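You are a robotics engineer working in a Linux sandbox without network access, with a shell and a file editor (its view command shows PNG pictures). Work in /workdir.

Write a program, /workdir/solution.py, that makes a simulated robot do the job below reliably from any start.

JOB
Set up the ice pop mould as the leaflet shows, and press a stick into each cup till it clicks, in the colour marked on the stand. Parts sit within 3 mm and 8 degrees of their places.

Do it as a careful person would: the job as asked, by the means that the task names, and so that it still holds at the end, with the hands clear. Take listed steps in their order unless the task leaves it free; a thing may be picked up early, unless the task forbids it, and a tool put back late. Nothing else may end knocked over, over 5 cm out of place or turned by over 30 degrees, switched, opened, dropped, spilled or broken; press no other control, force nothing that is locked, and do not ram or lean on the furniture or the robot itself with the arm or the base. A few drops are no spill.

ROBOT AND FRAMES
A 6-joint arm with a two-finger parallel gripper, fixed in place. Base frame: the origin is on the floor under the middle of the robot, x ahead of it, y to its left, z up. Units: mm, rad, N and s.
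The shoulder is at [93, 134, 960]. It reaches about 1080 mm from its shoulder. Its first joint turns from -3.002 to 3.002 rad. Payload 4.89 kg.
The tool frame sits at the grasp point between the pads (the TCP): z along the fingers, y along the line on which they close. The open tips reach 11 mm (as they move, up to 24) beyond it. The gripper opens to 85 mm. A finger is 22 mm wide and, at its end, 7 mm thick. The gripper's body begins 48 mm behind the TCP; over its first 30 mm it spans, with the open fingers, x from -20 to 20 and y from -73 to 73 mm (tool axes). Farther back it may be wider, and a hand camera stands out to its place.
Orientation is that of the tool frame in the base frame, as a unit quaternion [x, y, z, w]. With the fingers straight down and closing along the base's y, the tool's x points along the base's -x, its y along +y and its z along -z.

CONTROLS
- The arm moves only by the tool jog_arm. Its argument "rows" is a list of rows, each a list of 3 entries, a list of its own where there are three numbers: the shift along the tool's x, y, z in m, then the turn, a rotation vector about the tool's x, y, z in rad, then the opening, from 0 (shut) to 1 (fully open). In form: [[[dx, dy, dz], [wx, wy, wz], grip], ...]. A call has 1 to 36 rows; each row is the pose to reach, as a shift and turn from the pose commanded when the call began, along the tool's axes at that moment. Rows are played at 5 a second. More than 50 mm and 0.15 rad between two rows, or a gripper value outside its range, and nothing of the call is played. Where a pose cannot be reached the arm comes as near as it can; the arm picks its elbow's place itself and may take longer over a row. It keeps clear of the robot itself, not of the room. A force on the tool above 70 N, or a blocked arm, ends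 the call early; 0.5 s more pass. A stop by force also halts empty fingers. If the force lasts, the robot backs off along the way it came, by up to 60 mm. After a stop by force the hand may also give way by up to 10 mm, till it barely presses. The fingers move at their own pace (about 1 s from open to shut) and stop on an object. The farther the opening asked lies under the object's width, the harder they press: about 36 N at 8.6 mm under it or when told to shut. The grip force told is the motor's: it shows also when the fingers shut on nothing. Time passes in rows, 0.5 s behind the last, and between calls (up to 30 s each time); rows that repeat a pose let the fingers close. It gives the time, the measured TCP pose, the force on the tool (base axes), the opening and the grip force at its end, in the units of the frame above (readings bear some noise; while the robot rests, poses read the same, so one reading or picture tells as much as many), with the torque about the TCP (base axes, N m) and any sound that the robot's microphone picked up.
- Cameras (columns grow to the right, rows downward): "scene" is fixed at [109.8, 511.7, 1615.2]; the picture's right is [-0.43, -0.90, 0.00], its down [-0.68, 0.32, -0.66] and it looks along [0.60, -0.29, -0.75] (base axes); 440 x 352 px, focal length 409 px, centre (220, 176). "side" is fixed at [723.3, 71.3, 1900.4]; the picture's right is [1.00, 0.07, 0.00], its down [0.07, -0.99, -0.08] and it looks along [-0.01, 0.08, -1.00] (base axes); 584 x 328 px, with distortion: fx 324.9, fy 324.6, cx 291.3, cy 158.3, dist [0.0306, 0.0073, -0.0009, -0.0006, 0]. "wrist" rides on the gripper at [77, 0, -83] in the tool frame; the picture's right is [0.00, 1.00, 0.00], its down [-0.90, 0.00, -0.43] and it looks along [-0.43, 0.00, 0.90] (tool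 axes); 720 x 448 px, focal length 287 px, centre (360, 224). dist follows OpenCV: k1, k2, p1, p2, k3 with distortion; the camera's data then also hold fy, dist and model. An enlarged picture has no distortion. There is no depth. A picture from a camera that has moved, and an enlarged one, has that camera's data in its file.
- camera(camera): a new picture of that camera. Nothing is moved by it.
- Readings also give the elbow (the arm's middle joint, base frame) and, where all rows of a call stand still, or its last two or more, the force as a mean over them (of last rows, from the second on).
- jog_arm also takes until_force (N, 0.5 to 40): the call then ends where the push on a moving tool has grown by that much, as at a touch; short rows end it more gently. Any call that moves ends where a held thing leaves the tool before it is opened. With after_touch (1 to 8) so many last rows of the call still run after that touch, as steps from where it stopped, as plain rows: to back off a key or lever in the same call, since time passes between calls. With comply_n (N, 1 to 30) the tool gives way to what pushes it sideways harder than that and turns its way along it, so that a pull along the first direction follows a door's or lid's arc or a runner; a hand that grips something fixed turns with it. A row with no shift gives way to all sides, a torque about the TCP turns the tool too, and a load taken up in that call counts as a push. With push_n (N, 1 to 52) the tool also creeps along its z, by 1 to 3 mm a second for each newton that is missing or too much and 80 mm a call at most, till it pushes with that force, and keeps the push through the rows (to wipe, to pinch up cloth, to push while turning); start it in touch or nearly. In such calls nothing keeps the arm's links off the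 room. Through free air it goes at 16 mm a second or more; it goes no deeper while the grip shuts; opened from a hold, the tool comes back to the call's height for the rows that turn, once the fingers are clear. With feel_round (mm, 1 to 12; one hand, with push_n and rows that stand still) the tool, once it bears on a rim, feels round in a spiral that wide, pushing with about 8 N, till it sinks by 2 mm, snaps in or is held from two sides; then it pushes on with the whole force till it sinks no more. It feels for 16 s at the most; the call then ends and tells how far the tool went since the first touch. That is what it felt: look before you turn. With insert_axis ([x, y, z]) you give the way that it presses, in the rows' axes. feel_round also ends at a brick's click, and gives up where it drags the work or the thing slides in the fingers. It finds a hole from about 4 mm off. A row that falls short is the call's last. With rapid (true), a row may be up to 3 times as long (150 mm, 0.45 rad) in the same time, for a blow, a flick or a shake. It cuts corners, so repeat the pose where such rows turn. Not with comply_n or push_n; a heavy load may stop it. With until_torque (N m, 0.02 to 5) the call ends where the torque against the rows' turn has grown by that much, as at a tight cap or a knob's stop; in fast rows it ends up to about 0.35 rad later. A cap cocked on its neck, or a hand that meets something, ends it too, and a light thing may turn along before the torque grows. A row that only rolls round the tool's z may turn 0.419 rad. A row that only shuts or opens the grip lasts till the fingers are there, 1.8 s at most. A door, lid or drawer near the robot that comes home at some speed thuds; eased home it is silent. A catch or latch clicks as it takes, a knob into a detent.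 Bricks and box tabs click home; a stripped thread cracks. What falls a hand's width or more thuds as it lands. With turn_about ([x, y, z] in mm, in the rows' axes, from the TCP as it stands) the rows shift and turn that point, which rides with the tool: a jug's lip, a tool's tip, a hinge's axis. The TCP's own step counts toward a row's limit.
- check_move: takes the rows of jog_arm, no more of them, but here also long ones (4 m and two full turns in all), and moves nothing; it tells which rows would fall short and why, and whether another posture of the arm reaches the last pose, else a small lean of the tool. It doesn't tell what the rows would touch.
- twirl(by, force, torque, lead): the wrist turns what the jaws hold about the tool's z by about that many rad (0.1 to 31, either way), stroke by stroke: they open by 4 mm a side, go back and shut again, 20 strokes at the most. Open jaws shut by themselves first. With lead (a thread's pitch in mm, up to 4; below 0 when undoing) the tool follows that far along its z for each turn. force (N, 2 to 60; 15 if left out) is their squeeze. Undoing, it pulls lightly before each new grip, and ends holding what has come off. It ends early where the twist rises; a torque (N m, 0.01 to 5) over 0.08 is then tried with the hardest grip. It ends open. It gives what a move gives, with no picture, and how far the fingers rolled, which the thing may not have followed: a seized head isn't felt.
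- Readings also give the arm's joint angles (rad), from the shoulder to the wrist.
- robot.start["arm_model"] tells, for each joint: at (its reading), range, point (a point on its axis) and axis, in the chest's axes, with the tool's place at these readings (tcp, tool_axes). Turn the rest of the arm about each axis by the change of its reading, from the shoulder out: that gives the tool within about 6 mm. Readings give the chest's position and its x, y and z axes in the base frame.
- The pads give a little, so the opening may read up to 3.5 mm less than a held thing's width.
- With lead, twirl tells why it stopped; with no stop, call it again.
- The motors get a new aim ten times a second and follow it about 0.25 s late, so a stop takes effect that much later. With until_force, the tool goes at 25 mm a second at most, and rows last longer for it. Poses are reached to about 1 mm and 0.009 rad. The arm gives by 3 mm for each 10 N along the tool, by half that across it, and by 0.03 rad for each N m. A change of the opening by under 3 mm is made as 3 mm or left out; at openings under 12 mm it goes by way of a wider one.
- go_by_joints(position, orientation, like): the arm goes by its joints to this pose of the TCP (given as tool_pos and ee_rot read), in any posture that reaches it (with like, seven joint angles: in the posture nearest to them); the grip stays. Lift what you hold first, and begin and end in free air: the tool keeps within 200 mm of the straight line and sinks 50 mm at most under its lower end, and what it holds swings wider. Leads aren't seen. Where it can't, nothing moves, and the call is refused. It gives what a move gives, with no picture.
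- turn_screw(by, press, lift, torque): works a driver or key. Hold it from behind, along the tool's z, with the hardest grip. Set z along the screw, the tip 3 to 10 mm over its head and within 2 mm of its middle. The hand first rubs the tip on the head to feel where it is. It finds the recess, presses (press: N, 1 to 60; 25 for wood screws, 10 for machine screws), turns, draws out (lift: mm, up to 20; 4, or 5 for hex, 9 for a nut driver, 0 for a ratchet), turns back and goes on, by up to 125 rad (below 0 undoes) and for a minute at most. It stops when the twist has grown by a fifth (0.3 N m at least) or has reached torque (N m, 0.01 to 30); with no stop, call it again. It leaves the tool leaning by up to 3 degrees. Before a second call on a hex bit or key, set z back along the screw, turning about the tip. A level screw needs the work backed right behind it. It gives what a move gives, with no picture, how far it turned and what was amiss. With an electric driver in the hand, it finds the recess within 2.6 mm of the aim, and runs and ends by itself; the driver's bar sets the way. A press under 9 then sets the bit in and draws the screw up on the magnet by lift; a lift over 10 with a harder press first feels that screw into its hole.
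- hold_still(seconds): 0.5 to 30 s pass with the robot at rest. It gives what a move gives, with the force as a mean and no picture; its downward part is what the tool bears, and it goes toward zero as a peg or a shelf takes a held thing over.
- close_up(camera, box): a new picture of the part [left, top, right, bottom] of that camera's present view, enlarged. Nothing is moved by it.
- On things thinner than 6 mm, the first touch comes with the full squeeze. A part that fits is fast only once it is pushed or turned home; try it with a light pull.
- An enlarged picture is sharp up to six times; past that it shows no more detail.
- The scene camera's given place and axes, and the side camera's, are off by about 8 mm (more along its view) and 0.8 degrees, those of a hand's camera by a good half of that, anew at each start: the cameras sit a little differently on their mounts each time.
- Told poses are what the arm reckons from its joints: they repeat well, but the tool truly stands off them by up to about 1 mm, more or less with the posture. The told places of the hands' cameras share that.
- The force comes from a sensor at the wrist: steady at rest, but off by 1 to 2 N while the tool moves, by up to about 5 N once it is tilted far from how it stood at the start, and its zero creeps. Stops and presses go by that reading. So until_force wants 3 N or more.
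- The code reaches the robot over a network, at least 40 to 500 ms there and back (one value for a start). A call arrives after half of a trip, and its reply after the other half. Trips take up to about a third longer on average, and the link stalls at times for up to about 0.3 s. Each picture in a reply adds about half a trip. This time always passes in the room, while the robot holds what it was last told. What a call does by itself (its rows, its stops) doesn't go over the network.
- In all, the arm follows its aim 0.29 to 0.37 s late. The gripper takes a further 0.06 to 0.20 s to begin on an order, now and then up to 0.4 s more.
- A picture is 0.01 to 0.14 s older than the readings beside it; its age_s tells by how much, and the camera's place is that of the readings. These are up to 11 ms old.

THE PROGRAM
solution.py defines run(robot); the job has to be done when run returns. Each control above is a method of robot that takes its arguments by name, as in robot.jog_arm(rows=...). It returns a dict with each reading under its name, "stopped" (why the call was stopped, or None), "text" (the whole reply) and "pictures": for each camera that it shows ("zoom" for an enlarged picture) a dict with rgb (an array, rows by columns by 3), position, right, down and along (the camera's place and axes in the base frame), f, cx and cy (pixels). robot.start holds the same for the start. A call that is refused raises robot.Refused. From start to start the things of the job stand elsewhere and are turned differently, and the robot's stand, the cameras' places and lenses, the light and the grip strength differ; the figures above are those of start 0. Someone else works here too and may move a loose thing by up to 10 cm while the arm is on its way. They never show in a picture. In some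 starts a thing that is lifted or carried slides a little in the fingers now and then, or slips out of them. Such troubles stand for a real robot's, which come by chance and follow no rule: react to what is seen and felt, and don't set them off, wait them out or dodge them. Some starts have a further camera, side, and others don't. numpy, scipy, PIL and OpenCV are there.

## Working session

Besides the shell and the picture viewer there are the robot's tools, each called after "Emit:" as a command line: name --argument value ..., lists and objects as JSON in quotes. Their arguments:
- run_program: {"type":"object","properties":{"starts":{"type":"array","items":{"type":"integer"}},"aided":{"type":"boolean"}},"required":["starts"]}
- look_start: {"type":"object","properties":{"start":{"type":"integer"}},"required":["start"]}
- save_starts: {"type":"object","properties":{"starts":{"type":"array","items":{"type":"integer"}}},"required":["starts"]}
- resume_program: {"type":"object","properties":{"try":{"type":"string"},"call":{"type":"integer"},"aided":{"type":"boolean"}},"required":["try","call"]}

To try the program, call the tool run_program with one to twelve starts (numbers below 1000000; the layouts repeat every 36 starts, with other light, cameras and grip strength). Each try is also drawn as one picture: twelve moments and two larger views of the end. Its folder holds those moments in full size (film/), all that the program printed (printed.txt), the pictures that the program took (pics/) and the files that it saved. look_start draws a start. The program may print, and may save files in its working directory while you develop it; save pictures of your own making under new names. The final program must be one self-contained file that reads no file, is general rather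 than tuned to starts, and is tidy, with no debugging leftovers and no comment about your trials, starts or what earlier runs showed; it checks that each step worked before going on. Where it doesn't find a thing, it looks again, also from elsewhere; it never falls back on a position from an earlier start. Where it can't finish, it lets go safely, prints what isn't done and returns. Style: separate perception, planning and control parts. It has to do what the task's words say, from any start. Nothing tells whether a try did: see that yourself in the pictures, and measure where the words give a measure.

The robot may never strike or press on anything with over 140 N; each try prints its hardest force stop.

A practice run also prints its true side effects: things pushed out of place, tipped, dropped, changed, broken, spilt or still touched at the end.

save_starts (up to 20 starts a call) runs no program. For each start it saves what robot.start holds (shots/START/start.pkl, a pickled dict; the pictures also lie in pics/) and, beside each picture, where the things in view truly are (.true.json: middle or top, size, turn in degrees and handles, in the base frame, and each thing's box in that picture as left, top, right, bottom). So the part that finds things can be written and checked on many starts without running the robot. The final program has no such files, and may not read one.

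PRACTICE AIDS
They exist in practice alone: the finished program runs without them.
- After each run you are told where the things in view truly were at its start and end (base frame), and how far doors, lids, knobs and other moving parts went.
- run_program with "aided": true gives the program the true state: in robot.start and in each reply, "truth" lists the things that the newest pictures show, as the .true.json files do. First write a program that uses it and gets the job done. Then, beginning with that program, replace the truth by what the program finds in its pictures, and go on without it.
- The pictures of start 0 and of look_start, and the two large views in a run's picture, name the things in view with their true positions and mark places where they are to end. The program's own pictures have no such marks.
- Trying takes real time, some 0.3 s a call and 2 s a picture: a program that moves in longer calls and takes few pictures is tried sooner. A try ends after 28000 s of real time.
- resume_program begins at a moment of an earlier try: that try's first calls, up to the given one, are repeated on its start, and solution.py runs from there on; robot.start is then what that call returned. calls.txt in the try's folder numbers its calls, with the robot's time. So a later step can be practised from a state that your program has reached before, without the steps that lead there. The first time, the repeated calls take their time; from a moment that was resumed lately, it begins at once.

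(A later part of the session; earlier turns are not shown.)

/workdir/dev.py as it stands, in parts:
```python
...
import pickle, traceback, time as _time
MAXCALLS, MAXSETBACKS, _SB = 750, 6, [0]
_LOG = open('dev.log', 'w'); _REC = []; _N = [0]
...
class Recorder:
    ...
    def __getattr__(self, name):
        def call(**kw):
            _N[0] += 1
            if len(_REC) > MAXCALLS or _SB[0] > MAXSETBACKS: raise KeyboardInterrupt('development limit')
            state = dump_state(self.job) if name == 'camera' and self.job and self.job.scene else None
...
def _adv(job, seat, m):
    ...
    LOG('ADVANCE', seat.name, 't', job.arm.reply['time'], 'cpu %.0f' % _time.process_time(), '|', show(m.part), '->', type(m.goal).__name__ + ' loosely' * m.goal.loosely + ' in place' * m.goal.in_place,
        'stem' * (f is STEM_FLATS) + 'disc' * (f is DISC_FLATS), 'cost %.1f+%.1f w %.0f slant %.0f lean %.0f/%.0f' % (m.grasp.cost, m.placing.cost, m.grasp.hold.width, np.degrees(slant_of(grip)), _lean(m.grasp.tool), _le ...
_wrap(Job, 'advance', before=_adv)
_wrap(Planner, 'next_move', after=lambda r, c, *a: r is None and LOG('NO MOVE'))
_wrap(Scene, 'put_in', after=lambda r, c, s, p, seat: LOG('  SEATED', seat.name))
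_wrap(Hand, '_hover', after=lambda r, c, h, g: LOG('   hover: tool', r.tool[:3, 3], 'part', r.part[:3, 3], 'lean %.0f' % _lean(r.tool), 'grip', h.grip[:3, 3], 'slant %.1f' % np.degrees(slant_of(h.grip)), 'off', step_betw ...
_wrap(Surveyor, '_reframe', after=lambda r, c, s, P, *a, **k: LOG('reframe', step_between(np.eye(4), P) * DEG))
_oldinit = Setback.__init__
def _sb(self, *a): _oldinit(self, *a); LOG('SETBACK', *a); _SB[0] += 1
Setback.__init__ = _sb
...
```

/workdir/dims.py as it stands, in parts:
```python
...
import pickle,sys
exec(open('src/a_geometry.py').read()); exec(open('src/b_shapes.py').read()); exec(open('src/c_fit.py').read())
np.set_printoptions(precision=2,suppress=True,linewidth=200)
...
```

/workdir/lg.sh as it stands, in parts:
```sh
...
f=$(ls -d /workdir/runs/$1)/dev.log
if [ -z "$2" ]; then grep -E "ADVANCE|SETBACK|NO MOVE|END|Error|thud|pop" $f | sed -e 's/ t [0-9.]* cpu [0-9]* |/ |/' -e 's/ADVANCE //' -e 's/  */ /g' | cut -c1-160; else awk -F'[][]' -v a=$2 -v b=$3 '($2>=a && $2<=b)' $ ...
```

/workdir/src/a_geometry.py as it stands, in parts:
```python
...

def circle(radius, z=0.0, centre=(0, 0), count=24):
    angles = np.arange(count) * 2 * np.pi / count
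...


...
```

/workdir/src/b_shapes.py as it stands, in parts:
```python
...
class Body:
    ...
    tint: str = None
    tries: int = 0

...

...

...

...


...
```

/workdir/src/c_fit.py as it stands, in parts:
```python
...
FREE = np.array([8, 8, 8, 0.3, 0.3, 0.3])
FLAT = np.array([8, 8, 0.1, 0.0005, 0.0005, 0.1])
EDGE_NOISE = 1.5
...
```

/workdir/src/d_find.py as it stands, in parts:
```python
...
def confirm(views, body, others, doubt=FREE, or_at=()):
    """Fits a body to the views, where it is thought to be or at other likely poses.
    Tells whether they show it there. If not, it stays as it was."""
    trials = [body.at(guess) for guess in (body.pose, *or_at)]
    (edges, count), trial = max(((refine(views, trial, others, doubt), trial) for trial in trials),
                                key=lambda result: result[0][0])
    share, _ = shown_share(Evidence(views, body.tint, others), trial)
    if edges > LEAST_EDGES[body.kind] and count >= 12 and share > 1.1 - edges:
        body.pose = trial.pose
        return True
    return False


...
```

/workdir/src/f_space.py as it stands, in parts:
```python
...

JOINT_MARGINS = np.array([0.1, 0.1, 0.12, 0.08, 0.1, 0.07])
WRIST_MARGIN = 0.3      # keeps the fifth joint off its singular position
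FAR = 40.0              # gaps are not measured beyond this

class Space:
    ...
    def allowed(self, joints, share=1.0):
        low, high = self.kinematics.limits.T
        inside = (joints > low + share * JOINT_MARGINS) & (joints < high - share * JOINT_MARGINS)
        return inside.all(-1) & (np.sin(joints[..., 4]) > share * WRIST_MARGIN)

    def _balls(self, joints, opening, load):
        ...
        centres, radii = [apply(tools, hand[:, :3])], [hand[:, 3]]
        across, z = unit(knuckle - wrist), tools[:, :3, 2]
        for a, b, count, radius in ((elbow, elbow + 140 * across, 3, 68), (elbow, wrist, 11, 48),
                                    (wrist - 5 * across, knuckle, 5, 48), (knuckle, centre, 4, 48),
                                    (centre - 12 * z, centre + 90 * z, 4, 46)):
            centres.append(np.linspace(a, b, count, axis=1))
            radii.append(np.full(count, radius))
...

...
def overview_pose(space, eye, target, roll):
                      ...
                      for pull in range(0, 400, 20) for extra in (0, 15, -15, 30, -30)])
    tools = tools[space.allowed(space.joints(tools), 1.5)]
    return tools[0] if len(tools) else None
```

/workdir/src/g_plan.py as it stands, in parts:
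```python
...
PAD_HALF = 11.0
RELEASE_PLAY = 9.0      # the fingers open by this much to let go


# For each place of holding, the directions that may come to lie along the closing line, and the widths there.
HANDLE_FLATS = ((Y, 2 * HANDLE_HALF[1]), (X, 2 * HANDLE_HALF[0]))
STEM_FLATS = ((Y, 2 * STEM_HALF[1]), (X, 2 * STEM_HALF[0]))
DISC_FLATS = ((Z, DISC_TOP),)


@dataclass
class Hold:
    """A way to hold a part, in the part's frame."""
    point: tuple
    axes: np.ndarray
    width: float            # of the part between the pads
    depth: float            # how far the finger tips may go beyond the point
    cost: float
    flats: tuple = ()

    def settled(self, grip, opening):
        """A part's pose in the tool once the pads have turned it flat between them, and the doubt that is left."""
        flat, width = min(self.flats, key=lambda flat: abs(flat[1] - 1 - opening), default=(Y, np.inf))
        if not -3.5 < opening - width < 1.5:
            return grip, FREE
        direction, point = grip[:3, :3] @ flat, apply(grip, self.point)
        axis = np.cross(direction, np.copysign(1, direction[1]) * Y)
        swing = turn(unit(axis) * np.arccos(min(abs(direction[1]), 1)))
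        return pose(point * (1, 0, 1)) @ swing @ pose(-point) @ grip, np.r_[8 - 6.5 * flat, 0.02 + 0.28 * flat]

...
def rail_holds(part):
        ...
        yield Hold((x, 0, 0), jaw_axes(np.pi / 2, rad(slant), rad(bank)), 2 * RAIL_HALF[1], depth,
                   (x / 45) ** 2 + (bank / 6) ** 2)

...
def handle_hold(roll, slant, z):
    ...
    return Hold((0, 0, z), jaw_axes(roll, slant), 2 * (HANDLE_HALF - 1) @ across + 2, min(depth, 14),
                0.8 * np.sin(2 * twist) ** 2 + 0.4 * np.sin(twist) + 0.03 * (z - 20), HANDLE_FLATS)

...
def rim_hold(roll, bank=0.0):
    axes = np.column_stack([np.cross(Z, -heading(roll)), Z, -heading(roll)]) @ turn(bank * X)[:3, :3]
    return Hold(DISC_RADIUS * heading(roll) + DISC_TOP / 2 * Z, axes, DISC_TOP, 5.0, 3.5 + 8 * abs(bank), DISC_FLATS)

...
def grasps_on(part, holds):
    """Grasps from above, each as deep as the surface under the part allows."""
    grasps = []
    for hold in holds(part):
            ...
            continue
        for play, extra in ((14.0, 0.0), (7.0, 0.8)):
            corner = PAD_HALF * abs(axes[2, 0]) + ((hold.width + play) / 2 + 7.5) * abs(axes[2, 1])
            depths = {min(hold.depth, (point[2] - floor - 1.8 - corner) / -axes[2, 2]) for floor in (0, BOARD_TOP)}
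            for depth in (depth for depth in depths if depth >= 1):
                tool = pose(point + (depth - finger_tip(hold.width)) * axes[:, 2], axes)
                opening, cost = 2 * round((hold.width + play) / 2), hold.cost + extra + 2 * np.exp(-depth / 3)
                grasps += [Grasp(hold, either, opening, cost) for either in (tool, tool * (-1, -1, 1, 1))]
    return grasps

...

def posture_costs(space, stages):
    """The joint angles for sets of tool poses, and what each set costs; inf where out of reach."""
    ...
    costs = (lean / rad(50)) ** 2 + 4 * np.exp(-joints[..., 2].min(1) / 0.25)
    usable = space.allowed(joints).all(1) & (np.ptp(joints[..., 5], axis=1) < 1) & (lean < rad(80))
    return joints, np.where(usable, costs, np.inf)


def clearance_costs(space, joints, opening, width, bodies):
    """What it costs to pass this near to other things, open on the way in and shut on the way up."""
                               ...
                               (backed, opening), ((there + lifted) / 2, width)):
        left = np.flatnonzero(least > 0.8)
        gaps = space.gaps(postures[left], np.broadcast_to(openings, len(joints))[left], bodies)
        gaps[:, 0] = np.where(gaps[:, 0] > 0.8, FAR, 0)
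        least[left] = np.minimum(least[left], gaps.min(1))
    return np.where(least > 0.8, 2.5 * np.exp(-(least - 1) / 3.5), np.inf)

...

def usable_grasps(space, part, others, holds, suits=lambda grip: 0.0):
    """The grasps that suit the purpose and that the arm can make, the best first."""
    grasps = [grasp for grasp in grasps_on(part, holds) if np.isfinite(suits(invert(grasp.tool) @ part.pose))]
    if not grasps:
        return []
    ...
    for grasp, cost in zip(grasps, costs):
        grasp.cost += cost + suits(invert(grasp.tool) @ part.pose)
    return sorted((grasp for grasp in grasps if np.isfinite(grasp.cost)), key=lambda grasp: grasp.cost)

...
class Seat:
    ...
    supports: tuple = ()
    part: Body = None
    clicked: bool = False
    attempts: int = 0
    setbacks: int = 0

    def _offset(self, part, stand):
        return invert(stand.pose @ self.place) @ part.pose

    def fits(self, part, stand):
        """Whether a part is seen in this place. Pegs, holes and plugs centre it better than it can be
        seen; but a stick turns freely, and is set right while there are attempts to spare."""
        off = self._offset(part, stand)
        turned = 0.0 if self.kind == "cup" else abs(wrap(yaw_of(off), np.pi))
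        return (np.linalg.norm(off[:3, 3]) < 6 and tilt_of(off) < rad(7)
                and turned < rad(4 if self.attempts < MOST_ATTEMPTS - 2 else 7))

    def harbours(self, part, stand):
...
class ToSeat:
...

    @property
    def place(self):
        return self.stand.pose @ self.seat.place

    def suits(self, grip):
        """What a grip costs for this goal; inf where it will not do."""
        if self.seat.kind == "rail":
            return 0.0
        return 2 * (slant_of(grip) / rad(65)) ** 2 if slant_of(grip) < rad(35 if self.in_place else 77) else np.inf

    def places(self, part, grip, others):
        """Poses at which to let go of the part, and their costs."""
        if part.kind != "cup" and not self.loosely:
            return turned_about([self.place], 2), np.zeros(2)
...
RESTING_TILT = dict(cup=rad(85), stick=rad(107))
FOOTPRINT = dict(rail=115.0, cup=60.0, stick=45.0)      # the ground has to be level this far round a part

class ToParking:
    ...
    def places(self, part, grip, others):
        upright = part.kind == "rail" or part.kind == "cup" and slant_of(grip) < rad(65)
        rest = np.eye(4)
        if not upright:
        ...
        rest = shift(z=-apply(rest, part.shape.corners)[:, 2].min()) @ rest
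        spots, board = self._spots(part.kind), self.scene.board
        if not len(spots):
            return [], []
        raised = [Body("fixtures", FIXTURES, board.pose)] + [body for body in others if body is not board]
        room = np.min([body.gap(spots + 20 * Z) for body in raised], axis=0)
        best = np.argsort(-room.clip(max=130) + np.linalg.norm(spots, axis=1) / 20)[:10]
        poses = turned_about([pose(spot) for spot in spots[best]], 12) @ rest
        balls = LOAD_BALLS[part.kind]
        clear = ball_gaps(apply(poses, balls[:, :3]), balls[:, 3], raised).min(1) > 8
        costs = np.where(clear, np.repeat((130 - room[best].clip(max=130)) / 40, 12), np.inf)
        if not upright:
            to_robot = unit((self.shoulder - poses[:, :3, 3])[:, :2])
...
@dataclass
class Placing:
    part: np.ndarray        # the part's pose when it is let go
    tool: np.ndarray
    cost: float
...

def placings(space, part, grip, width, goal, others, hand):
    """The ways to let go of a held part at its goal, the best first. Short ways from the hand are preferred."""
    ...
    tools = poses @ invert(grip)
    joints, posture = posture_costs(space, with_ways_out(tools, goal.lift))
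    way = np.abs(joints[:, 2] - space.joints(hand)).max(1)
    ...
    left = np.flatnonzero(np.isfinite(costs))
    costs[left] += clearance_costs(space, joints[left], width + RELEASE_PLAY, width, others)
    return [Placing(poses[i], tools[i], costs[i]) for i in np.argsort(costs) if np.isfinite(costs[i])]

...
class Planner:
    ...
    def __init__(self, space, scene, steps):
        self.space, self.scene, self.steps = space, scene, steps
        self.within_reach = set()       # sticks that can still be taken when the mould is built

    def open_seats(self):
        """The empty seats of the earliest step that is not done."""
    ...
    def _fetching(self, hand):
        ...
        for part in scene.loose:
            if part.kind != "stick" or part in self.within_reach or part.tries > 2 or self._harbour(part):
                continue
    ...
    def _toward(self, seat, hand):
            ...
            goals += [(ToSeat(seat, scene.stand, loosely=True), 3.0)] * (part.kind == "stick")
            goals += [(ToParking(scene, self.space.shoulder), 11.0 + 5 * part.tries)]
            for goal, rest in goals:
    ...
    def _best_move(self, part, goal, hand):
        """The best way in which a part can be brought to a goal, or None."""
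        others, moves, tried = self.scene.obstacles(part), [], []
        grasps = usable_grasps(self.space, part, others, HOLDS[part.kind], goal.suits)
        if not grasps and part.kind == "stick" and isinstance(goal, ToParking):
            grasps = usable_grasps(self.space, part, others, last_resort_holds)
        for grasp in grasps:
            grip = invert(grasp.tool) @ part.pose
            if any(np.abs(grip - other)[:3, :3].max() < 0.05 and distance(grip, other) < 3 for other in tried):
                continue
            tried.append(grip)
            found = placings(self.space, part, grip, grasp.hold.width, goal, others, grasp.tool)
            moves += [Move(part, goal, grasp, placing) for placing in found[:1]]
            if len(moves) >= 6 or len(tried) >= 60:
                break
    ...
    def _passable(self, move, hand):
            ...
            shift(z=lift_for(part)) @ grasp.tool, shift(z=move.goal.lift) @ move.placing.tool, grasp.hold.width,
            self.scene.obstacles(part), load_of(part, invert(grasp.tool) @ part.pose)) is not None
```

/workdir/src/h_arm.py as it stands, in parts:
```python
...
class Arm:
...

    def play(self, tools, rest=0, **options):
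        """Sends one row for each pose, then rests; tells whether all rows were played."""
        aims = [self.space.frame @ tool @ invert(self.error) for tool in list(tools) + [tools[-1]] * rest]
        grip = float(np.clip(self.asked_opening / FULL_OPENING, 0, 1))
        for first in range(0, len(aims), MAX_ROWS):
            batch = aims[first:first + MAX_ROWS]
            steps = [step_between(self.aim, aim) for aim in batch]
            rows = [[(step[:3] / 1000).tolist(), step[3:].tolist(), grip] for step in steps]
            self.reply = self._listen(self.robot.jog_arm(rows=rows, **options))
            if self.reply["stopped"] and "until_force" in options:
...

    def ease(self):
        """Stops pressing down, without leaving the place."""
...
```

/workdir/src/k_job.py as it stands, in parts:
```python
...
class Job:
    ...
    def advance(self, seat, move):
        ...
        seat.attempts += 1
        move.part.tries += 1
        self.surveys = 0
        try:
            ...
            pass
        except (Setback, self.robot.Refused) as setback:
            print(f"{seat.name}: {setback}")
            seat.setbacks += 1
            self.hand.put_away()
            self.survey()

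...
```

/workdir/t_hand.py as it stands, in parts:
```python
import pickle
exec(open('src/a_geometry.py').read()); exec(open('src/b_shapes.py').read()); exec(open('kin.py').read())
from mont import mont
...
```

```bash
cd /workdir && cp -r src src_bak1 && cat > p1.py <<'E'
from ed import sub
sub('f_space.py',
'''JOINT_MARGINS = np.array([0.1, 0.1, 0.12, 0.08, 0.1, 0.07])
WRIST_MARGIN = 0.3      # keeps the fifth joint off its singular position
''','''JOINT_MARGINS = np.array([0.1, 0.1, 0.14, 0.08, 0.1, 0.07])
WRIST_MARGIN = 0.3      # keeps the fifth joint off its singular position
BODY_RADIUS = 165.0     # the wrist has to stay this far from the first joint's axis
''',
'''        low, high = self.kinematics.limits.T
        inside = (joints > low + share * JOINT_MARGINS) & (joints < high - share * JOINT_MARGINS)
        return inside.all(-1) & (np.sin(joints[..., 4]) > share * WRIST_MARGIN)
''','''        """Whether postures keep that share of the margins to the arm's limits and to the robot's body."""
        arm = self.kinematics
        low, high = arm.limits.T
        inside = (joints > low + share * JOINT_MARGINS) & (joints < high - share * JOINT_MARGINS)
        ahead = arm.upper * np.sin(joints[..., 1]) + arm.fore * np.sin(joints[..., 1] + joints[..., 2])
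        return inside.all(-1) & (np.sin(joints[..., 4]) > share * WRIST_MARGIN) & (ahead > BODY_RADIUS + 25 * share)
''',
'''        across, z = unit(knuckle - wrist), tools[:, :3, 2]
''','''        across, link, z = unit(knuckle - wrist), unit(centre - knuckle), tools[:, :3, 2]
''',
'''                                    (wrist - 5 * across, knuckle, 5, 48), (knuckle, centre, 4, 48),
                                    (centre - 12 * z, centre + 90 * z, 4, 46)):
''','''                                    (wrist - 25 * across, knuckle, 6, 55), (knuckle - 25 * link, centre, 5, 55),
                                    (centre - 25 * z, centre, 2, 55), (centre, centre + 90 * z, 4, 46)):
''',
'space.joints(tools), 1.5)','space.joints(tools), 2.0)')

sub('d_find.py',
'''    """Fits a body to the views, where it is thought to be or at other likely poses.
    Tells whether they show it there. If not, it stays as it was."""
    trials = [body.at(guess) for guess in (body.pose, *or_at)]
    (edges, count), trial = max(((refine(views, trial, others, doubt), trial) for trial in trials),
                                key=lambda result: result[0][0])
    share, _ = shown_share(Evidence(views, body.tint, others), trial)
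    if edges > LEAST_EDGES[body.kind] and count >= 12 and share > 1.1 - edges:
        body.pose = trial.pose
        return True
    return False
''','''    """Fits a body to the views where it is thought to be or, if it fits badly there, at other likely poses.
    Tells whether they show it. If not, it stays as it was."""
    evidence, best, to_beat = Evidence(views, body.tint, others), None, LEAST_EDGES[body.kind]
    for guess in itertools.chain([body.pose], or_at):
        trial = body.at(guess)
        edges, count = refine(views, trial, others, doubt)
        if edges > to_beat and count >= 12 and shown_share(evidence, trial)[0] > 1.1 - edges:
            best, to_beat = trial, edges + 0.05
        if to_beat > 0.83:
            break
    if best:
        body.pose = best.pose
    return best is not None


def nearby(views, body, others, normal=Z):
    """Poses to which a body may have slid or turned, in the plane with this normal."""
    plane = pose(body.middle, axes_from(normal, X))
    local = invert(plane) @ body.pose
    slides = scatter(np.tile(plane, (600, 1, 1)), (8, 8, 1, 0.03, 0.03, 0.3), np.random.default_rng(0))
    found = best_pose(Evidence(views, body.tint, others), body.kind, slides @ local)
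    yield pose(found[:3, 3], axes_from(found[:3, 2], body.pose[:3, 0]))
    yield from (plane @ pose(offset) @ local for offset in circle(7, count=6))
''')
sub('c_fit.py','''FLAT = np.array''','''NEAR = np.array([2.5, 2.5, 2.5, 0.06, 0.06, 0.15])
FLAT = np.array''')

sub('g_plan.py',
'''DISC_FLATS = ((Z, DISC_TOP),)
''','''RAIL_FLATS = ((Y, 2 * RAIL_HALF[1]),)
''',
'''    def settled(self, grip, opening):
''','''    @property
    def widest(self):
        """The width between the pads if the part is rolled the worst way."""
        return max(self.width, np.linalg.norm([width for _, width in self.flats]))

    @property
    def shut_width(self):
        """The width at which the fingers come to rest, having turned the part onto its nearest flat."""
        return min(self.flats, key=lambda flat: flat[1] / ((flat[0] @ self.axes[:, 1]) ** 2 + 1e-9),
                   default=(Y, self.width))[1]

    def settled(self, grip, opening):
''',
'''            return grip, FREE
''','''            return grip, NEAR
''',
'np.r_[8 - 6.5 * flat, 0.02 + 0.28 * flat]','np.r_[2.5 - flat, 0.02 + 0.03 * flat]',
'''                   (x / 45) ** 2 + (bank / 6) ** 2)''','''                   (x / 45) ** 2 + (bank / 6) ** 2, RAIL_FLATS)''',
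'0.4 * np.sin(twist) + 0.03','1.2 * np.sin(twist) ** 2 + 0.03',
', 3.5 + 8 * abs(bank), DISC_FLATS)',', 3.5 + 8 * abs(bank))',
'''    """Grasps from above, each as deep as the surface under the part allows."""
''','''    """Grasps from above, each as deep as the surface under the part allows. It is hard to see
    how a lying part is rolled, so the fingers had better open for the worst case."""
''',
'''        for play, extra in ((14.0, 0.0), (7.0, 0.8)):
            corner = PAD_HALF * abs(axes[2, 0]) + ((hold.width + play) / 2 + 7.5) * abs(axes[2, 1])
''','''        roomy = hold.widest if is_lying(part) else hold.width
        for opening, extra in {hold.width + 7: 2.5, roomy + 7: 0.8, roomy + 14: 0.0}.items():
            corner = PAD_HALF * abs(axes[2, 0]) + (opening / 2 + 7.5) * abs(axes[2, 1])
''',
'''                opening, cost = 2 * round((hold.width + play) / 2), hold.cost + extra + 2 * np.exp(-depth / 3)
                grasps += [Grasp(hold, either, opening, cost) for either in (tool, tool * (-1, -1, 1, 1))]
''','''                cost = hold.cost + extra + 2 * np.exp(-depth / 3)
                grasps += [Grasp(hold, side, 2 * round(opening / 2), cost) for side in (tool, tool * (-1, -1, 1, 1))]
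''',
'''def posture_costs(space, stages):''','''@dataclass
class Margins:
    """How near to its limits the arm may go. A plan leaves room for what turns out otherwise."""
    share: float            # of the margins at the joints
    lean: float             # of the fingers, from straight down
    gap: float              # to other things


PLANNED, NEEDED = Margins(1.0, rad(80), 0.8), Margins(0.6, rad(88), -1.2)


def posture_costs(space, stages, margins=PLANNED):''',
'''    usable = space.allowed(joints).all(1) & (np.ptp(joints[..., 5], axis=1) < 1) & (lean < rad(80))
''','''    usable = space.allowed(joints, margins.share).all(1) & (np.ptp(joints[..., 5], axis=1) < 1) & (lean < margins.lean)
''',
'opening, width, bodies):','opening, width, bodies, margins=PLANNED):',
'np.flatnonzero(least > 0.8)','np.flatnonzero(least > margins.gap)',
'np.where(gaps[:, 0] > 0.8, FAR, 0)','np.where(gaps[:, 0] > margins.gap, FAR, -FAR)',
'np.where(least > 0.8, 2.5','np.where(least > margins.gap, 2.5',
'''def usable_grasps(space, part, others, holds, suits=lambda grip: 0.0):
    """The grasps that suit the purpose and that the arm can make, the best first."""
    grasps = [grasp for grasp in grasps_on(part, holds) if np.isfinite(suits(invert(grasp.tool) @ part.pose))]
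''','''def usable_grasps(space, part, others, holds, extra_cost=lambda grasp: 0.0):
    """The grasps that the arm can make, the best first."""
    grasps = grasps_on(part, holds)
    for grasp in grasps:
        grasp.cost += extra_cost(grasp)
    grasps = [grasp for grasp in grasps if np.isfinite(grasp.cost)]
''',
'''        grasp.cost += cost + suits(invert(grasp.tool) @ part.pose)
''','''        grasp.cost += cost
''',
'''    clicked: bool = False
''','''    clicked: bool = False
    squared: bool = False   # whether the pads held the stick's handle by its broad faces as it went in
''',
'''        seen; but a stick turns freely, and is set right while there are attempts to spare."""
''','''        seen; but a stick turns freely, unless the pads have squared it."""
''',
'''        return (np.linalg.norm(off[:3, 3]) < 6 and tilt_of(off) < rad(7)
                and turned < rad(4 if self.attempts < MOST_ATTEMPTS - 2 else 7))
''','''        return np.linalg.norm(off[:3, 3]) < 6 and tilt_of(off) < rad(7) and turned < rad(10 if self.squared else 4)
''',
'''    def suits(self, grip):
        """What a grip costs for this goal; inf where it will not do."""
        if self.seat.kind == "rail":
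            return 0.0
        return 2 * (slant_of(grip) / rad(65)) ** 2 if slant_of(grip) < rad(35 if self.in_place else 77) else np.inf
''','''    def suits(self, slant, width):
        """What a grip costs for this goal; inf where it will not do. Held from the side by its
        narrow faces, a stick pivots too easily to be pressed home."""
        if self.seat.kind == "rail":
            return (slant / rad(20)) ** 2
        by_edges = self.seat.kind == "stick" and width > BROAD_GRIP and not self.loosely
        return 2 * (slant / rad(65)) ** 2 if slant < (STEEP if self.in_place or by_edges else rad(77)) else np.inf
''',
'''RELEASE_PLAY = 9.0      # the fingers open by this much to let go

''','''RELEASE_PLAY = 9.0      # the fingers open by this much to let go
BROAD_GRIP = 14.0       # below this opening, a stick's handle is held by its broad faces
STEEP = rad(35)         # up to this slant, a grip counts as one from above
''',
'''FOOTPRINT = dict(rail=115.0, cup=60.0, stick=45.0)      # the''','''FOOTPRINT = dict(cup=60.0, stick=45.0)      # the''',
'''    def suits(self, grip):
        return 0.0
''','''    def suits(self, slant, width):
        return 0.0
''',
'''        upright = part.kind == "rail" or part.kind == "cup" and slant_of(grip) < rad(65)
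''','''        """Poses at which to let go of the part, and their costs. A rail goes onto a pair of rests."""
        board = self.scene.board
        raised = [body for body in others if body is not board]
        if part.kind == "rail":
            poses, costs = turned_about([board.pose @ start for start in RAIL_STARTS], 2), np.zeros(4)
        else:
            raised.append(Body("fixtures", FIXTURES, board.pose))
            poses, costs = self._on_the_ground(part, grip, raised)
        balls = LOAD_BALLS[part.kind]
        clear = ball_gaps(apply(poses, balls[:, :3]), balls[:, 3], raised).min(1) > 8
        return np.concatenate([poses[clear], shift(z=5) @ poses[clear]]), np.r_[costs[clear], costs[clear] + 2]

    def _on_the_ground(self, part, grip, raised):
        upright = part.kind == "cup" and slant_of(grip) < rad(65)
''',
'''        spots, board = self._spots(part.kind), self.scene.board
        if not len(spots):
            return [], []
        raised = [Body("fixtures", FIXTURES, board.pose)] + [body for body in others if body is not board]
''','''        spots = self._spots(part.kind)
''',
'''        balls = LOAD_BALLS[part.kind]
        clear = ball_gaps(apply(poses, balls[:, :3]), balls[:, 3], raised).min(1) > 8
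        costs = np.where(clear, np.repeat((130 - room[best].clip(max=130)) / 40, 12), np.inf)
''','''        costs = np.repeat((130 - room[best].clip(max=130)) / 40, 12)
''',
'''class Placing:
''','''class Placing:
    goal: object
''',
'def placings(space, part, grip, width, goal, others, hand):','def placings(space, part, grip, width, goal, others, hand, margins=PLANNED):',
'with_ways_out(tools, goal.lift))','with_ways_out(tools, goal.lift), margins)',
'width + RELEASE_PLAY, width, others)','width + RELEASE_PLAY, width, others, margins)',
'[Placing(poses[i],','[Placing(goal, poses[i],',
'''    part: Body
    goal: object
    grasp: Grasp
    placing: Placing
''','''    part: Body
    grasp: Grasp
    grip: np.ndarray        # the part's pose in the tool, as expected
    placing: Placing

    @property
    def goal(self):
        return self.placing.goal
''',
'''        self.within_reach = set()       # sticks that can still be taken when the mould is built
''','''        self.within_reach = set()       # sticks that can still be taken when the mould is built
        self.failed = []                # tool poses of grasps that led to a setback
''',
'part.tries > 2','part.parkings > 2',
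'11.0 + 5 * part.tries)]','(2.5 if part.kind == "rail" else 11.0) + 5 * part.parkings)]',
'''        others, moves, tried = self.scene.obstacles(part), [], []
        grasps = usable_grasps(self.space, part, others, HOLDS[part.kind], goal.suits)
        if not grasps and part.kind == "stick" and isinstance(goal, ToParking):
            grasps = usable_grasps(self.space, part, others, last_resort_holds)
        for grasp in grasps:
            grip = invert(grasp.tool) @ part.pose
            if any(np.abs(grip - other)[:3, :3].max() < 0.05 and distance(grip, other) < 3 for other in tried):
                continue
            tried.append(grip)
            found = placings(self.space, part, grip, grasp.hold.width, goal, others, grasp.tool)
            moves += [Move(part, goal, grasp, placing) for placing in found[:1]]
''','''        def extra_cost(grasp):
            failures = sum(alike(grasp.tool, tool, 25, 0.25) for tool in self.failed)
            return goal.suits(slant_of(grasp.hold.axes), grasp.hold.shut_width) + 2.5 * failures

        others, moves, tried = self.scene.obstacles(part), [], []
        grasps = usable_grasps(self.space, part, others, HOLDS[part.kind], extra_cost)
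        if not grasps and part.kind == "stick" and isinstance(goal, ToParking):
            grasps = usable_grasps(self.space, part, others, last_resort_holds, extra_cost)
        for grasp in grasps:
            width = grasp.hold.shut_width
            grip, _ = grasp.hold.settled(invert(grasp.tool) @ part.pose, width)
            if any(alike(grip, other, 3, 0.05) for other in tried):
                continue
            tried.append(grip)
            found = placings(self.space, part, grip, width, goal, others, grasp.tool)
            moves += [Move(part, grasp, grip, placing) for placing in found[:1]]
''',
'load_of(part, invert(grasp.tool) @ part.pose)) is not None','load_of(part, move.grip)) is not None')
sub('b_shapes.py','    tries: int = 0','    parkings: int = 0       # how often it was moved only to be taken again')
sub('a_geometry.py','''def circle(''','''def alike(a, b, length, angle):
    """Whether two poses differ by less than about this length and angle."""
    return distance(a, b) < length and np.abs(a - b)[:3, :3].max() < angle


def circle(''')

sub('h_arm.py','''    def play(self, tools''','''    def _row(self, step):
        return [(step[:3] / 1000).tolist(), step[3:].tolist(), float(np.clip(self.asked_opening / FULL_OPENING, 0, 1))]

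    def play(self, tools''',
'''        grip = float(np.clip(self.asked_opening / FULL_OPENING, 0, 1))
''','',
'''            steps = [step_between(self.aim, aim) for aim in batch]
            rows = [[(step[:3] / 1000).tolist(), step[3:].tolist(), grip] for step in steps]
''','''            rows = [self._row(step_between(self.aim, aim)) for aim in batch]
''',
'''    def ease(self):''','''    def feel_down(self):
        """Presses down lightly and feels round in a small spiral till the held part sinks into its place."""
        self.reply = self.robot.jog_arm(rows=[self._row(np.zeros(6))] * 5, push_n=8, feel_round=5,
                                        insert_axis=(-self.aim[2, :3]).tolist())
        self.aim, self.error = self._reading(), np.eye(4)

    def ease(self):''')
E
python3 p1.py && cat > src/j_hand.py <<'E'
# ======================================================================================
# Control: taking and placing
# ======================================================================================

CLEAR_HEIGHT = 190.0
TOUCH = 5.0                                         # N; the push that counts as a touch
STEM_DRAG = 18.0                                    # N; more than the drag of a stem going into its cup
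PRESS_FORCES = (14.0, 24.0, 34.0, 42.0)             # N
SURE_PRESS = 36.0                                   # N; more than any push fit needs
SQUEEZE = dict(rail=7.0, cup=4.0, stick=30.0)       # the opening asked lies this far under the width
PLAY = dict(rail=3.0, cup=4.0, stick=46.0)          # first touched lower than this, a part has found its place


class Hand:
    """Picks parts up and puts them down, checking each step by sight and touch."""

    def __init__(self, arm, scene):
        self.arm, self.space, self.scene = arm, arm.space, scene
        self.held = self.grip = None    # the part in the fingers, and its pose in the tool frame
        self.grip_doubt = NEAR
        self.lifted_from = None         # the tool's pose before the lift, while the part hangs free

    def make(self, move, wary):
        """Carries a move out. If wary, it first makes sure of the things round the part, too."""
        self._take(move.part, move.grasp, wary)
        self.arm.latched = move.goal.in_place and move.goal.seat.clicked
        if not move.goal.in_place:
            self._lift()
            self._measure_grip(self.arm.look())
        self._put(move.goal)

    def put_away(self):
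        """Lets go of whatever is still held, on free ground or where it came from, and rises."""
        if self.lifted_from is not None and self.arm.holding:
            with contextlib.suppress(Setback):
                self._put(ToParking(self.scene, self.space.shoulder))
        if self.lifted_from is not None and self.arm.holding:
            with contextlib.suppress(Setback):
                self._go(shift(z=lift_for(self.held) + 10) @ self.lifted_from)
            self.arm.move(shift(z=self.lifted_from[2, 3] - self.arm.pose[2, 3]) @ self.arm.pose, until_force=TOUCH)
        if self.held and self.arm.holding:
            self._let_go()
        self.held = self.lifted_from = None
        self._rise()

    def _go(self, tool):
        """Travels to a pose by a clear way."""
        path = self._route(tool)
        if path is None:
            raise Setback("there is no clear way")
        if not self.arm.follow(path):
            raise Setback("the move was cut short")

    def _route(self, tool):
        load = load_of(self.held, self.grip) if self.held else None
        return self.space.route(self.arm.pose, tool, self.arm.opening, self.scene.obstacles(self.held), load)

    def _rise(self):
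        """Brings the empty hand up, clear of all the work."""
        joints = self.space.raised(self.arm.pose, CLEAR_HEIGHT)
        if joints is not None and self.arm.pose[2, 3] < CLEAR_HEIGHT - 5:
            tool = self.space.tools(joints)[0]
            try:
                self._go(tool)
            except Setback:
                self.arm.move(tool, until_force=2 * TOUCH)

    def _take(self, part, grasp, wary):
        """Shuts the fingers on a part."""
        self.arm.set_opening(grasp.opening)
        self._go(grasp.tool @ shift(z=-BACK_OFF))
        tool = self._aim_at(part, grasp, wary)
        self.arm.move(tool @ shift(z=-BACK_OFF + 5))
        if not self.arm.move(tool, until_force=TOUCH):
            if distance(self.arm.pose, tool) > min(4, grasp.hold.depth - 2):
                self.arm.move(tool @ shift(z=-BACK_OFF))
                raise Setback(f"the fingers met something on the way to a {part.kind}")
            self.arm.move(shift(z=0.8) @ self.arm.pose)
        self.arm.set_opening(max(grasp.hold.width - SQUEEZE[part.kind], 0))
        self.held, self.grip = part, invert(self.arm.pose) @ part.pose
        if not self.arm.holding:
            self._let_go(grasp.opening)
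            raise Setback(f"the fingers shut beside a {part.kind}")
        self.grip, self.grip_doubt = grasp.hold.settled(self.grip, self.arm.opening)

    def _aim_at(self, part, grasp, wary):
        """Looks at the part from close by, and lets the planned grasp follow it."""
        scene, before, views, others = self.scene, part.pose, [self.arm.look()], self.scene.things(part)
        if not confirm(views, part, others, NEAR, nearby(views, part, others)):
            raise Setback(f"a {part.kind} is not where it was seen")
        if wary and any(is_missing(views, other, scene.things(other)) for other in scene.loose
                        if other is not part and distance(other.pose, grasp.tool) < 250):
            raise Setback("something near has been moved")
        tool = followed(grasp, part, before)
        if not alike(tool, grasp.tool, 8, rad(15)):
            raise SecondThought(f"the {part.kind} lies otherwise than it seemed")
        return tool

    def _lift(self):
        start = self.arm.pose
        if not self.arm.move(shift(z=lift_for(self.held)) @ start, rest=2, until_force=2 * TOUCH):
            if self.arm.holding:
                self.arm.move(start, until_force=TOUCH)
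            raise Setback(f"a {self.held.kind} did not come up")
        self.lifted_from = start

    def _measure_grip(self, view):
        """Finds how the part sits in the fingers, also after it has slid."""
        part, others = self.held, self.scene.things(self.held)
        part.pose = view.tool @ self.grip
        if not confirm([view], part, others, self.grip_doubt, nearby([view], part, others, view.tool[:3, 1])):
            raise Setback(f"the {part.kind} is not seen in the fingers")
        self.grip = invert(view.tool) @ part.pose

    def _placings(self, goal):
        return placings(self.space, self.held, self.grip, self.arm.opening, goal,
                        self.scene.obstacles(self.held), self.arm.pose, NEEDED)

    def _choose_placing(self, goal):
        """The best way to the goal for the part as it is held, or else to a goal on the way there."""
        goals = [goal] if np.isfinite(goal.suits(slant_of(self.grip), self.arm.opening)) else []
        if isinstance(goal, ToSeat):
            goals += [ToSeat(goal.seat, goal.stand, loosely=True)] * (self.held.kind == "stick")
            goals += [ToParking(self.scene, self.space.shoulder)]
        for option in goals:
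            for placing in self._placings(option)[:8]:
                if self._route(shift(z=option.lift) @ placing.tool) is not None:
                    return placing
        raise Setback(f"the {self.held.kind} cannot be put down as it is held")

    def _hover(self, goal):
        """Brings the held part over its goal, and corrects by sight till it hangs right."""
        for attempt in range(6):
            placing = self._choose_placing(goal)
            goal, above = placing.goal, shift(z=placing.goal.lift) @ placing.tool
            if attempt and alike(self.arm.pose, above, 5, 0.05):
                return placing
            self._go(above)
            view = self.arm.look()
            self._measure_grip(view)
            if isinstance(goal, ToSeat) and not self.scene.follow_mould(view):
                raise Setback("the stand is not where it was seen")
        raise Setback(f"the {self.held.kind} keeps shifting in the fingers")

    def _has_sunk(self, placing):
        """Whether the held part is low enough to have found its place."""
        goal, play = placing.goal, 20.0
        if isinstance(goal, ToSeat):
            play = PLAY[self.held.kind] - goal.loosely * (placing.part[2, 3] - goal.place[2, 3])
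        return self.arm.pose[2, 3] - placing.tool[2, 3] < play

    def _lower(self, goal):
        """Lowers the held part till it has found its place; after a miss it looks and tries again.
        A rail has little play on its pegs, and may have to feel for them."""
        for _ in range(4):
            placing = self._hover(goal)
            goal, above = placing.goal, shift(z=placing.goal.lift) @ placing.tool
            self.arm.move(above, rest=1)
            self.arm.move(shift(z=-1.5) @ placing.tool, step=5.0, until_force=TOUCH)
            if self.held.kind == "rail" and self.arm.holding and not self._has_sunk(placing):
                self.arm.feel_down()
            if not self.arm.holding:
                raise Setback(f"the {self.held.kind} slipped out")
            if self._has_sunk(placing):
                self.lifted_from = None
                return placing
            self.arm.move(shift(z=above[2, 3] - self.arm.pose[2, 3]) @ self.arm.pose, rest=2)
        raise Setback(f"the {self.held.kind} does not go into its place")

    def _set_straight(self, goal):
        """Turns a stick that stands in its cup upright and the right way round, at its present height."""
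        found = self._placings(goal)
        if not found:
            raise Setback("the stick cannot be turned as it is held")
        now = self.arm.pose @ self.grip
        way = step_between(now, shift(z=max(now[2, 3] - found[0].part[2, 3], 0)) @ found[0].part)
        path = [now @ nudge(share * way) @ invert(self.grip) for share in np.linspace(0, 1, 20)]
        if not self.arm.play(paced(path, 3.0), rest=1):
            raise Setback("the stick does not turn")
        return found[0]

    def _push_in(self, placing):
        """Pushes a stick into its cup and then, unless it is to stay loose, harder and harder till it clicks.
        The hardest pushes are kept for a grip from above; from the side, the stick would pivot in the fingers."""
        arm, tool, goal = self.arm, placing.tool, placing.goal
        if arm.pose[2, 3] > tool[2, 3] + 4:
            arm.move(tool, step=5.0, until_force=STEM_DRAG)
        for force in PRESS_FORCES[:0 if goal.loosely else 2 if slant_of(self.grip) > STEEP else None]:
            if not arm.latched:
                arm.move(shift(z=-0.5 * force) @ tool, step=2.0, until_force=float(np.clip(force - arm.push, 3, 40)))
        arm.latched |= arm.push > SURE_PRESS
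        goal.seat.squared = not goal.loosely and arm.opening < BROAD_GRIP
        arm.ease()

    def _let_go(self, opening=None):
        self.held.pose = self.arm.pose @ self.grip
        self.held = self.lifted_from = None
        self.arm.set_opening(opening or self.arm.opening + RELEASE_PLAY)
        self.arm.move(self.arm.pose @ shift(z=-BACK_OFF), rest=2, until_force=2 * TOUCH)

    def _put(self, goal):
        """Puts the held part down, and makes sure that it is there."""
        part, scene = self.held, self.scene
        placing = self._set_straight(goal) if goal.in_place else self._lower(goal)
        goal, seating = placing.goal, isinstance(placing.goal, ToSeat)
        if seating and part.kind == "stick":
            self._push_in(placing)
        self._let_go()
        views, others = [self.arm.look()], scene.things(part)
        guesses = nearby(views, part, others)
        if seating:
            goal.seat.clicked = self.arm.latched
            guesses = itertools.chain([pose(goal.place[:3, 3], axes_from(Z, part.pose[:3, 0]))], guesses)
        if not confirm(views, part, others, NEAR, guesses):
            raise Setback(f"the {part.kind} is not seen where it was put")
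        if seating and goal.seat.fits(part, scene.stand) and (part.kind != "stick" or goal.seat.clicked):
            scene.put_in(part, goal.seat)
        self._rise()
E
cat > p2.py <<'E'
from ed import sub
sub('k_job.py','''        move.part.tries += 1
''','''        move.part.parkings += isinstance(move.goal, ToParking)
''','''            seat.setbacks += 1
''','''            seat.setbacks += 1
            self.planner.failed.append(move.grasp.tool)
''',
'''        except (Setback, self.robot.Refused) as setback:
            print(f"The job is given up: {setback}")
''','''        except Exception as error:      # whatever has gone wrong, the hand has to end empty and clear
            print(f"The job is given up: {error}")
            if self.hand:
                with contextlib.suppress(Exception):
                    self.hand.put_away()
''')
sub('dev.py',"'stem' * (f is STEM_FLATS) + 'disc' * (f is DISC_FLATS)","'stem' * (f is STEM_FLATS) + 'disc' * (m.grasp.hold.width == DISC_TOP)",
"w %.0f slant","w %.0f/%.0f slant","m.grasp.hold.width, np.degrees","m.grasp.hold.width, m.grasp.opening, np.degrees",
"LOG('   hover: tool',","LOG('   hover:', '' if r.goal is g else 'FALLBACK ' + type(r.goal).__name__, 'tool',","shift(z=g.lift)","shift(z=r.goal.lift)",
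"_SB[0] += 1","_SB[0] += 0 if isinstance(self, SecondThought) else 1",
"MAXCALLS, MAXSETBACKS, _SB = 750, 6","MAXCALLS, MAXSETBACKS, _SB = 900, 8",
"raise KeyboardInterrupt","raise KeyboardInterrupt",
"_wrap(Planner, 'next_move',","""_oldwork = Job.work
def _work(self):
    try: _oldwork(self)
    except Exception: LOG(traceback.format_exc()); raise
Job.work = _work
_wrap(Planner, 'next_move',""")
E
python3 p2.py; sed -i 's/m.part.tries+=1/m.part.parkings+=isinstance(m.goal,ToParking)/' t_plan.py; sed -i 's/ADVANCE|SETBACK/ADVANCE|FALLBACK|SETBACK/' lg.sh; python3 build.py dev
export OMP_NUM_THREADS=1; (python3 t_plan.py $(seq 0 2 35) > v/p0.txt 2>&1 &); python3 t_plan.py $(seq 1 2 35) > v/p1.txt 2>&1; sleep 20; cat v/p0.txt v/p1.txt | sort -k2 -n | cut -c1-260
```

```text
2267 lines
Still running in the background as job /tmp/bash_jobs.1000/19895bcebf06 (pid 5429).
```

```bash
cd /workdir; cat v/p0.txt v/p1.txt | sort -k2 -n | cut -c1-260; uptime; ps aux --sort=-%cpu | head -5 | cut -c1-150
```

```text
== 0 20 95s cups 6 rb>P 5.0+0.8 s21 l21/20 [225 102]->[-225  102] | sr>P 2.6+0.7 s120 l10/13 stem [394 -59]->[-400  -55] | sr>P 3.1+1.3 s83 l30/24 stem [367  -4]->[-400  105] | sy>P 1.0+0.6 s98 l18/9 [ 186 -128]->[-440  -95]
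== 1 20 75s cups 6 rb>P 4.3+0.7 s13 l13/10 [225 102]->[-225  102] | sr>P 0.9+0.7 s120 l12/13 [128 181]->[-440   25] | sg>P 2.9+0.7 s90 l37/17 stem [242 177]->[-400  -15]
== 2 21 68s cups 6 sr>Pearly 7.9+3.7 s156 l53/49 stem [362  19]->[-440   65] | sg>Pearly 5.5+1.5 s96 l41/11 stem [254 182]->[-320  225] | rb>P 6.1+1.2 s31 l31/30 [225 102]->[-225  102] | sy>P 2.2+0.5 s112 l15/6 [   7 -114]->[-440  -15] | sg>P 4.3+0.6 s90 l23/1
== 3 21 93s cups 6 sr>P 3.4+0.8 s82 l37/25 stem [361 -49]->[-400  -15] | sy>P 0.9+0.7 s98 l17/9 [  53 -127]->[-440  -95] | sg>P 0.4+0.6 s113 l5/5 [362 -97]->[-440  -95] | sy>P 2.7+0.7 s113 l15/5 stem [ 174 -101]->[-440  -95] | sg>P 4.1+0.6 s90 l22/17 disc [260
== 4 18 70s cups 6 sy>P 1.8+0.8 s120 l19/13 [  78 -120]->[-400  -15] | sy>P 2.8+0.5 s105 l29/2 stem [159 -99]->[-400  -15]
== 5 18 68s cups 6 sr>P 0.9+0.6 s112 l5/6 [213 176]->[-400  -15] | sr>P 1.2+0.7 s113 l8/5 [381  30]->[-400  -55]
== 6 21 88s cups 6 sr>P 1.1+0.6 s98 l17/9 [ 316 -101]->[-400  -95] | sg>P 2.8+0.5 s105 l29/2 stem [205 -95]->[-400  -95] | sr>P 3.4+0.7 s82 l29/24 stem [186 165]->[-440  145] | sg>P 3.0+1.0 s135 l26/28 stem [397 -28]->[-440  -95] | FAIL ['front middle stick'] 
== 7 18 53s cups 6 sg>Pearly 7.9+1.2 s78 l43/29 disc [414 142]->[-440  185] | rb>P 4.7+0.8 s21 l21/20 [225 102]->[-225  102]
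== 8 19 43s cups 6 sr>P 4.9+0.7 s90 l28/17 disc [382  10]->[-440  145] | sg>P 1.2+0.6 s98 l17/9 [384 -91]->[-440  105]
== 9 24 213s cups 6 rb>P 5.8+1.1 s31 l31/30 [225 102]->[-225  102] | sr>P 3.0+0.9 s128 l24/20 stem [ 363 -113]->[-440  -55] | sy>P 1.0+0.6 s98 l17/9 [  17 -124]->[-440  -95] | sg>P 2.0+0.8 s82 l25/25 [156 176]->[-440  145] | sy>P 2.5+0.6 s105 l15/2 stem [ 184 
== 10 21 68s cups 6 sr>P 0.6+0.7 s120 l13/13 [117 181]->[-400  -95] | sg>P 2.7+0.7 s112 l15/6 stem [ 288 -115]->[-400  -55] | sr>P 2.8+0.7 s120 l19/13 stem [358 -72]->[-440   65] | sg>P 3.5+0.7 s90 l30/17 stem [336 -11]->[-440   65]
== 11 22 67s cups 6 rb>P 4.0+0.7 s13 l13/10 [225 102]->[-225  102] | sy>P 1.2+0.6 s120 l13/13 [  80 -117]->[-440   65] | sr>P 3.4+0.8 s82 l30/25 stem [376 -35]->[-440   65] | sy>P 1.8+0.7 s98 l17/9 [ 200 -121]->[-400  -95] | sg>P 3.0+0.8 s120 l19/13 stem [364 
== 12 21 64s cups 6 sg>Pearly 8.1+3.0 s156 l60/49 stem [375  92]->[-440  105] | rb>P 5.1+0.9 s21 l21/20 [225 102]->[-225  102] | sr>P 2.7+0.6 s112 l29/5 stem [225 -93]->[-400  -95] | sy>P 0.9+0.6 s98 l17/9 [ 112 -133]->[-440   25] | sg>P 5.7+0.7 s90 l49/17 ste
== 13 22 69s cups 6 sr>P 2.8+0.6 s120 l13/13 [ 248 -133]->[-440  -15] | sr>P 4.4+0.5 s112 l43/6 stem [367  18]->[-440   65] | sy>P 2.7+0.5 s112 l15/6 stem [-40 -98]->[-440  -55] | sg>P 0.4+0.6 s112 l6/6 [ 326 -137]->[-400  -95]
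== 14 23 77s cups 6 sg>Pearly 7.8+2.2 s78 l30/29 disc [368   3]->[-440  -95] | rb>P 6.5+2.2 s41 l41/40 [225 102]->[-225  102] | sr>P 2.6+1.0 s105 l15/2 stem [ 342 -104]->[-400  105] | sy>P 2.0+0.6 s120 l10/13 [  62 -128]->[-440  -95] | sg>P 2.6+0.5 s105 l15/2 
== 15 17 49s cups 6 sr>P 4.6+0.7 s90 l20/17 disc [379  11]->[-400  -15] | sy>P 1.3+0.6 s120 l13/13 [  75 -113]->[-440   25] | sg>P 0.6+0.7 s98 l9/9 [387 -40]->[-440   65]
== 16 22 64s cups 6 sg>P 3.0+0.5 s112 l28/6 stem [385  24]->[-440   65] | sr>P 2.7+0.5 s105 l15/2 stem [ 311 -101]->[-440  -55] | sy>P 0.7+0.6 s120 l13/13 [ 175 -118]->[-440  -15] | sg>P 6.9+1.0 s135 l40/28 stem [385  74]->[-440  -95]
== 17 18 54s cups 6 rb>P 5.1+0.8 s21 l21/20 [225 102]->[-225  102] | sr>P 2.2+0.7 s112 l15/6 [388 -14]->[-440  -95] | sg>P 0.3+0.6 s98 l9/10 [ 312 -132]->[-400  -15]
== 18 19 58s cups 6 rb>P 5.0+0.8 s21 l21/20 [225 102]->[-225  102] | sr>P 0.6+0.6 s120 l13/13 [ 273 -128]->[-400  -55] | sg>P 3.8+0.7 s120 l21/13 stem [397  58]->[-400  -55]
== 19 25 94s cups 6 sr>Pearly 4.9+1.3 s90 l41/17 disc [227 175]->[-440   65] | rb>P 6.3+1.8 s41 l41/40 [225 102]->[-225  102] | sy>P 1.8+0.6 s112 l15/5 [  41 -115]->[-440   25] | sr>P 0.2+0.5 s97 l9/10 [ 251 -126]->[-440  -15] | sy>P 2.1+0.5 s112 l15/6 [ 137 -
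== 20 18 57s cups 6 sr>P 1.6+0.6 s98 l17/9 [257 175]->[-440   65] | sg>P 2.4+0.7 s120 l17/13 stem [449  32]->[-400  -15]
== 21 20 72s cups 6 sr>P 1.6+0.5 s98 l12/9 [143 193]->[-440   65] | sg>P 0.4+0.6 s112 l6/6 [ 377 -113]->[-440  -95] | sr>P 3.5+0.7 s120 l19/13 [372  71]->[-400  -15] | sy>P 2.7+0.5 s112 l15/6 stem [170 -98]->[-400  -15] | sg>P 2.7+0.5 s105 l15/2 stem [ 252 -10
== 22 19 65s cups 6 rb>P 5.1+1.2 s21 l21/20 [225 102]->[-225  102] | sr>P 3.0+0.6 s105 l29/2 stem [188 162]->[-440  -95] | sy>P 1.2+0.7 s98 l17/9 [ -12 -116]->[-440  -95] | sg>P 3.2+0.7 s120 l30/13 stem [287 168]->[-440  -95]
== 24 17 59s cups 6 sr>P 3.7+0.6 s120 l30/13 stem [242 167]->[-400  -15] | sr>P 3.8+0.6 s105 l43/2 stem [331 -87]->[-400  -15]
== 26 20 57s cups 6 sr>P 0.7+0.7 s120 l13/13 [ 243 -116]->[-440  -55] | sr>P 0.9+0.7 s120 l13/13 [374 -96]->[-400  -95] | sg>P 4.8+0.9 s128 l44/21 stem [378  43]->[-400  -95]
 16:12:06 up  5:43,  0 users,  load average: 2.06, 2.02, 1.51
USER       PID %CPU %MEM    VSZ   RSS TTY      STAT START   TIME COMMAND
root      2262  0.3  0.0      0     0 ?        I    11:31   0:54 [kdamond.0]
```

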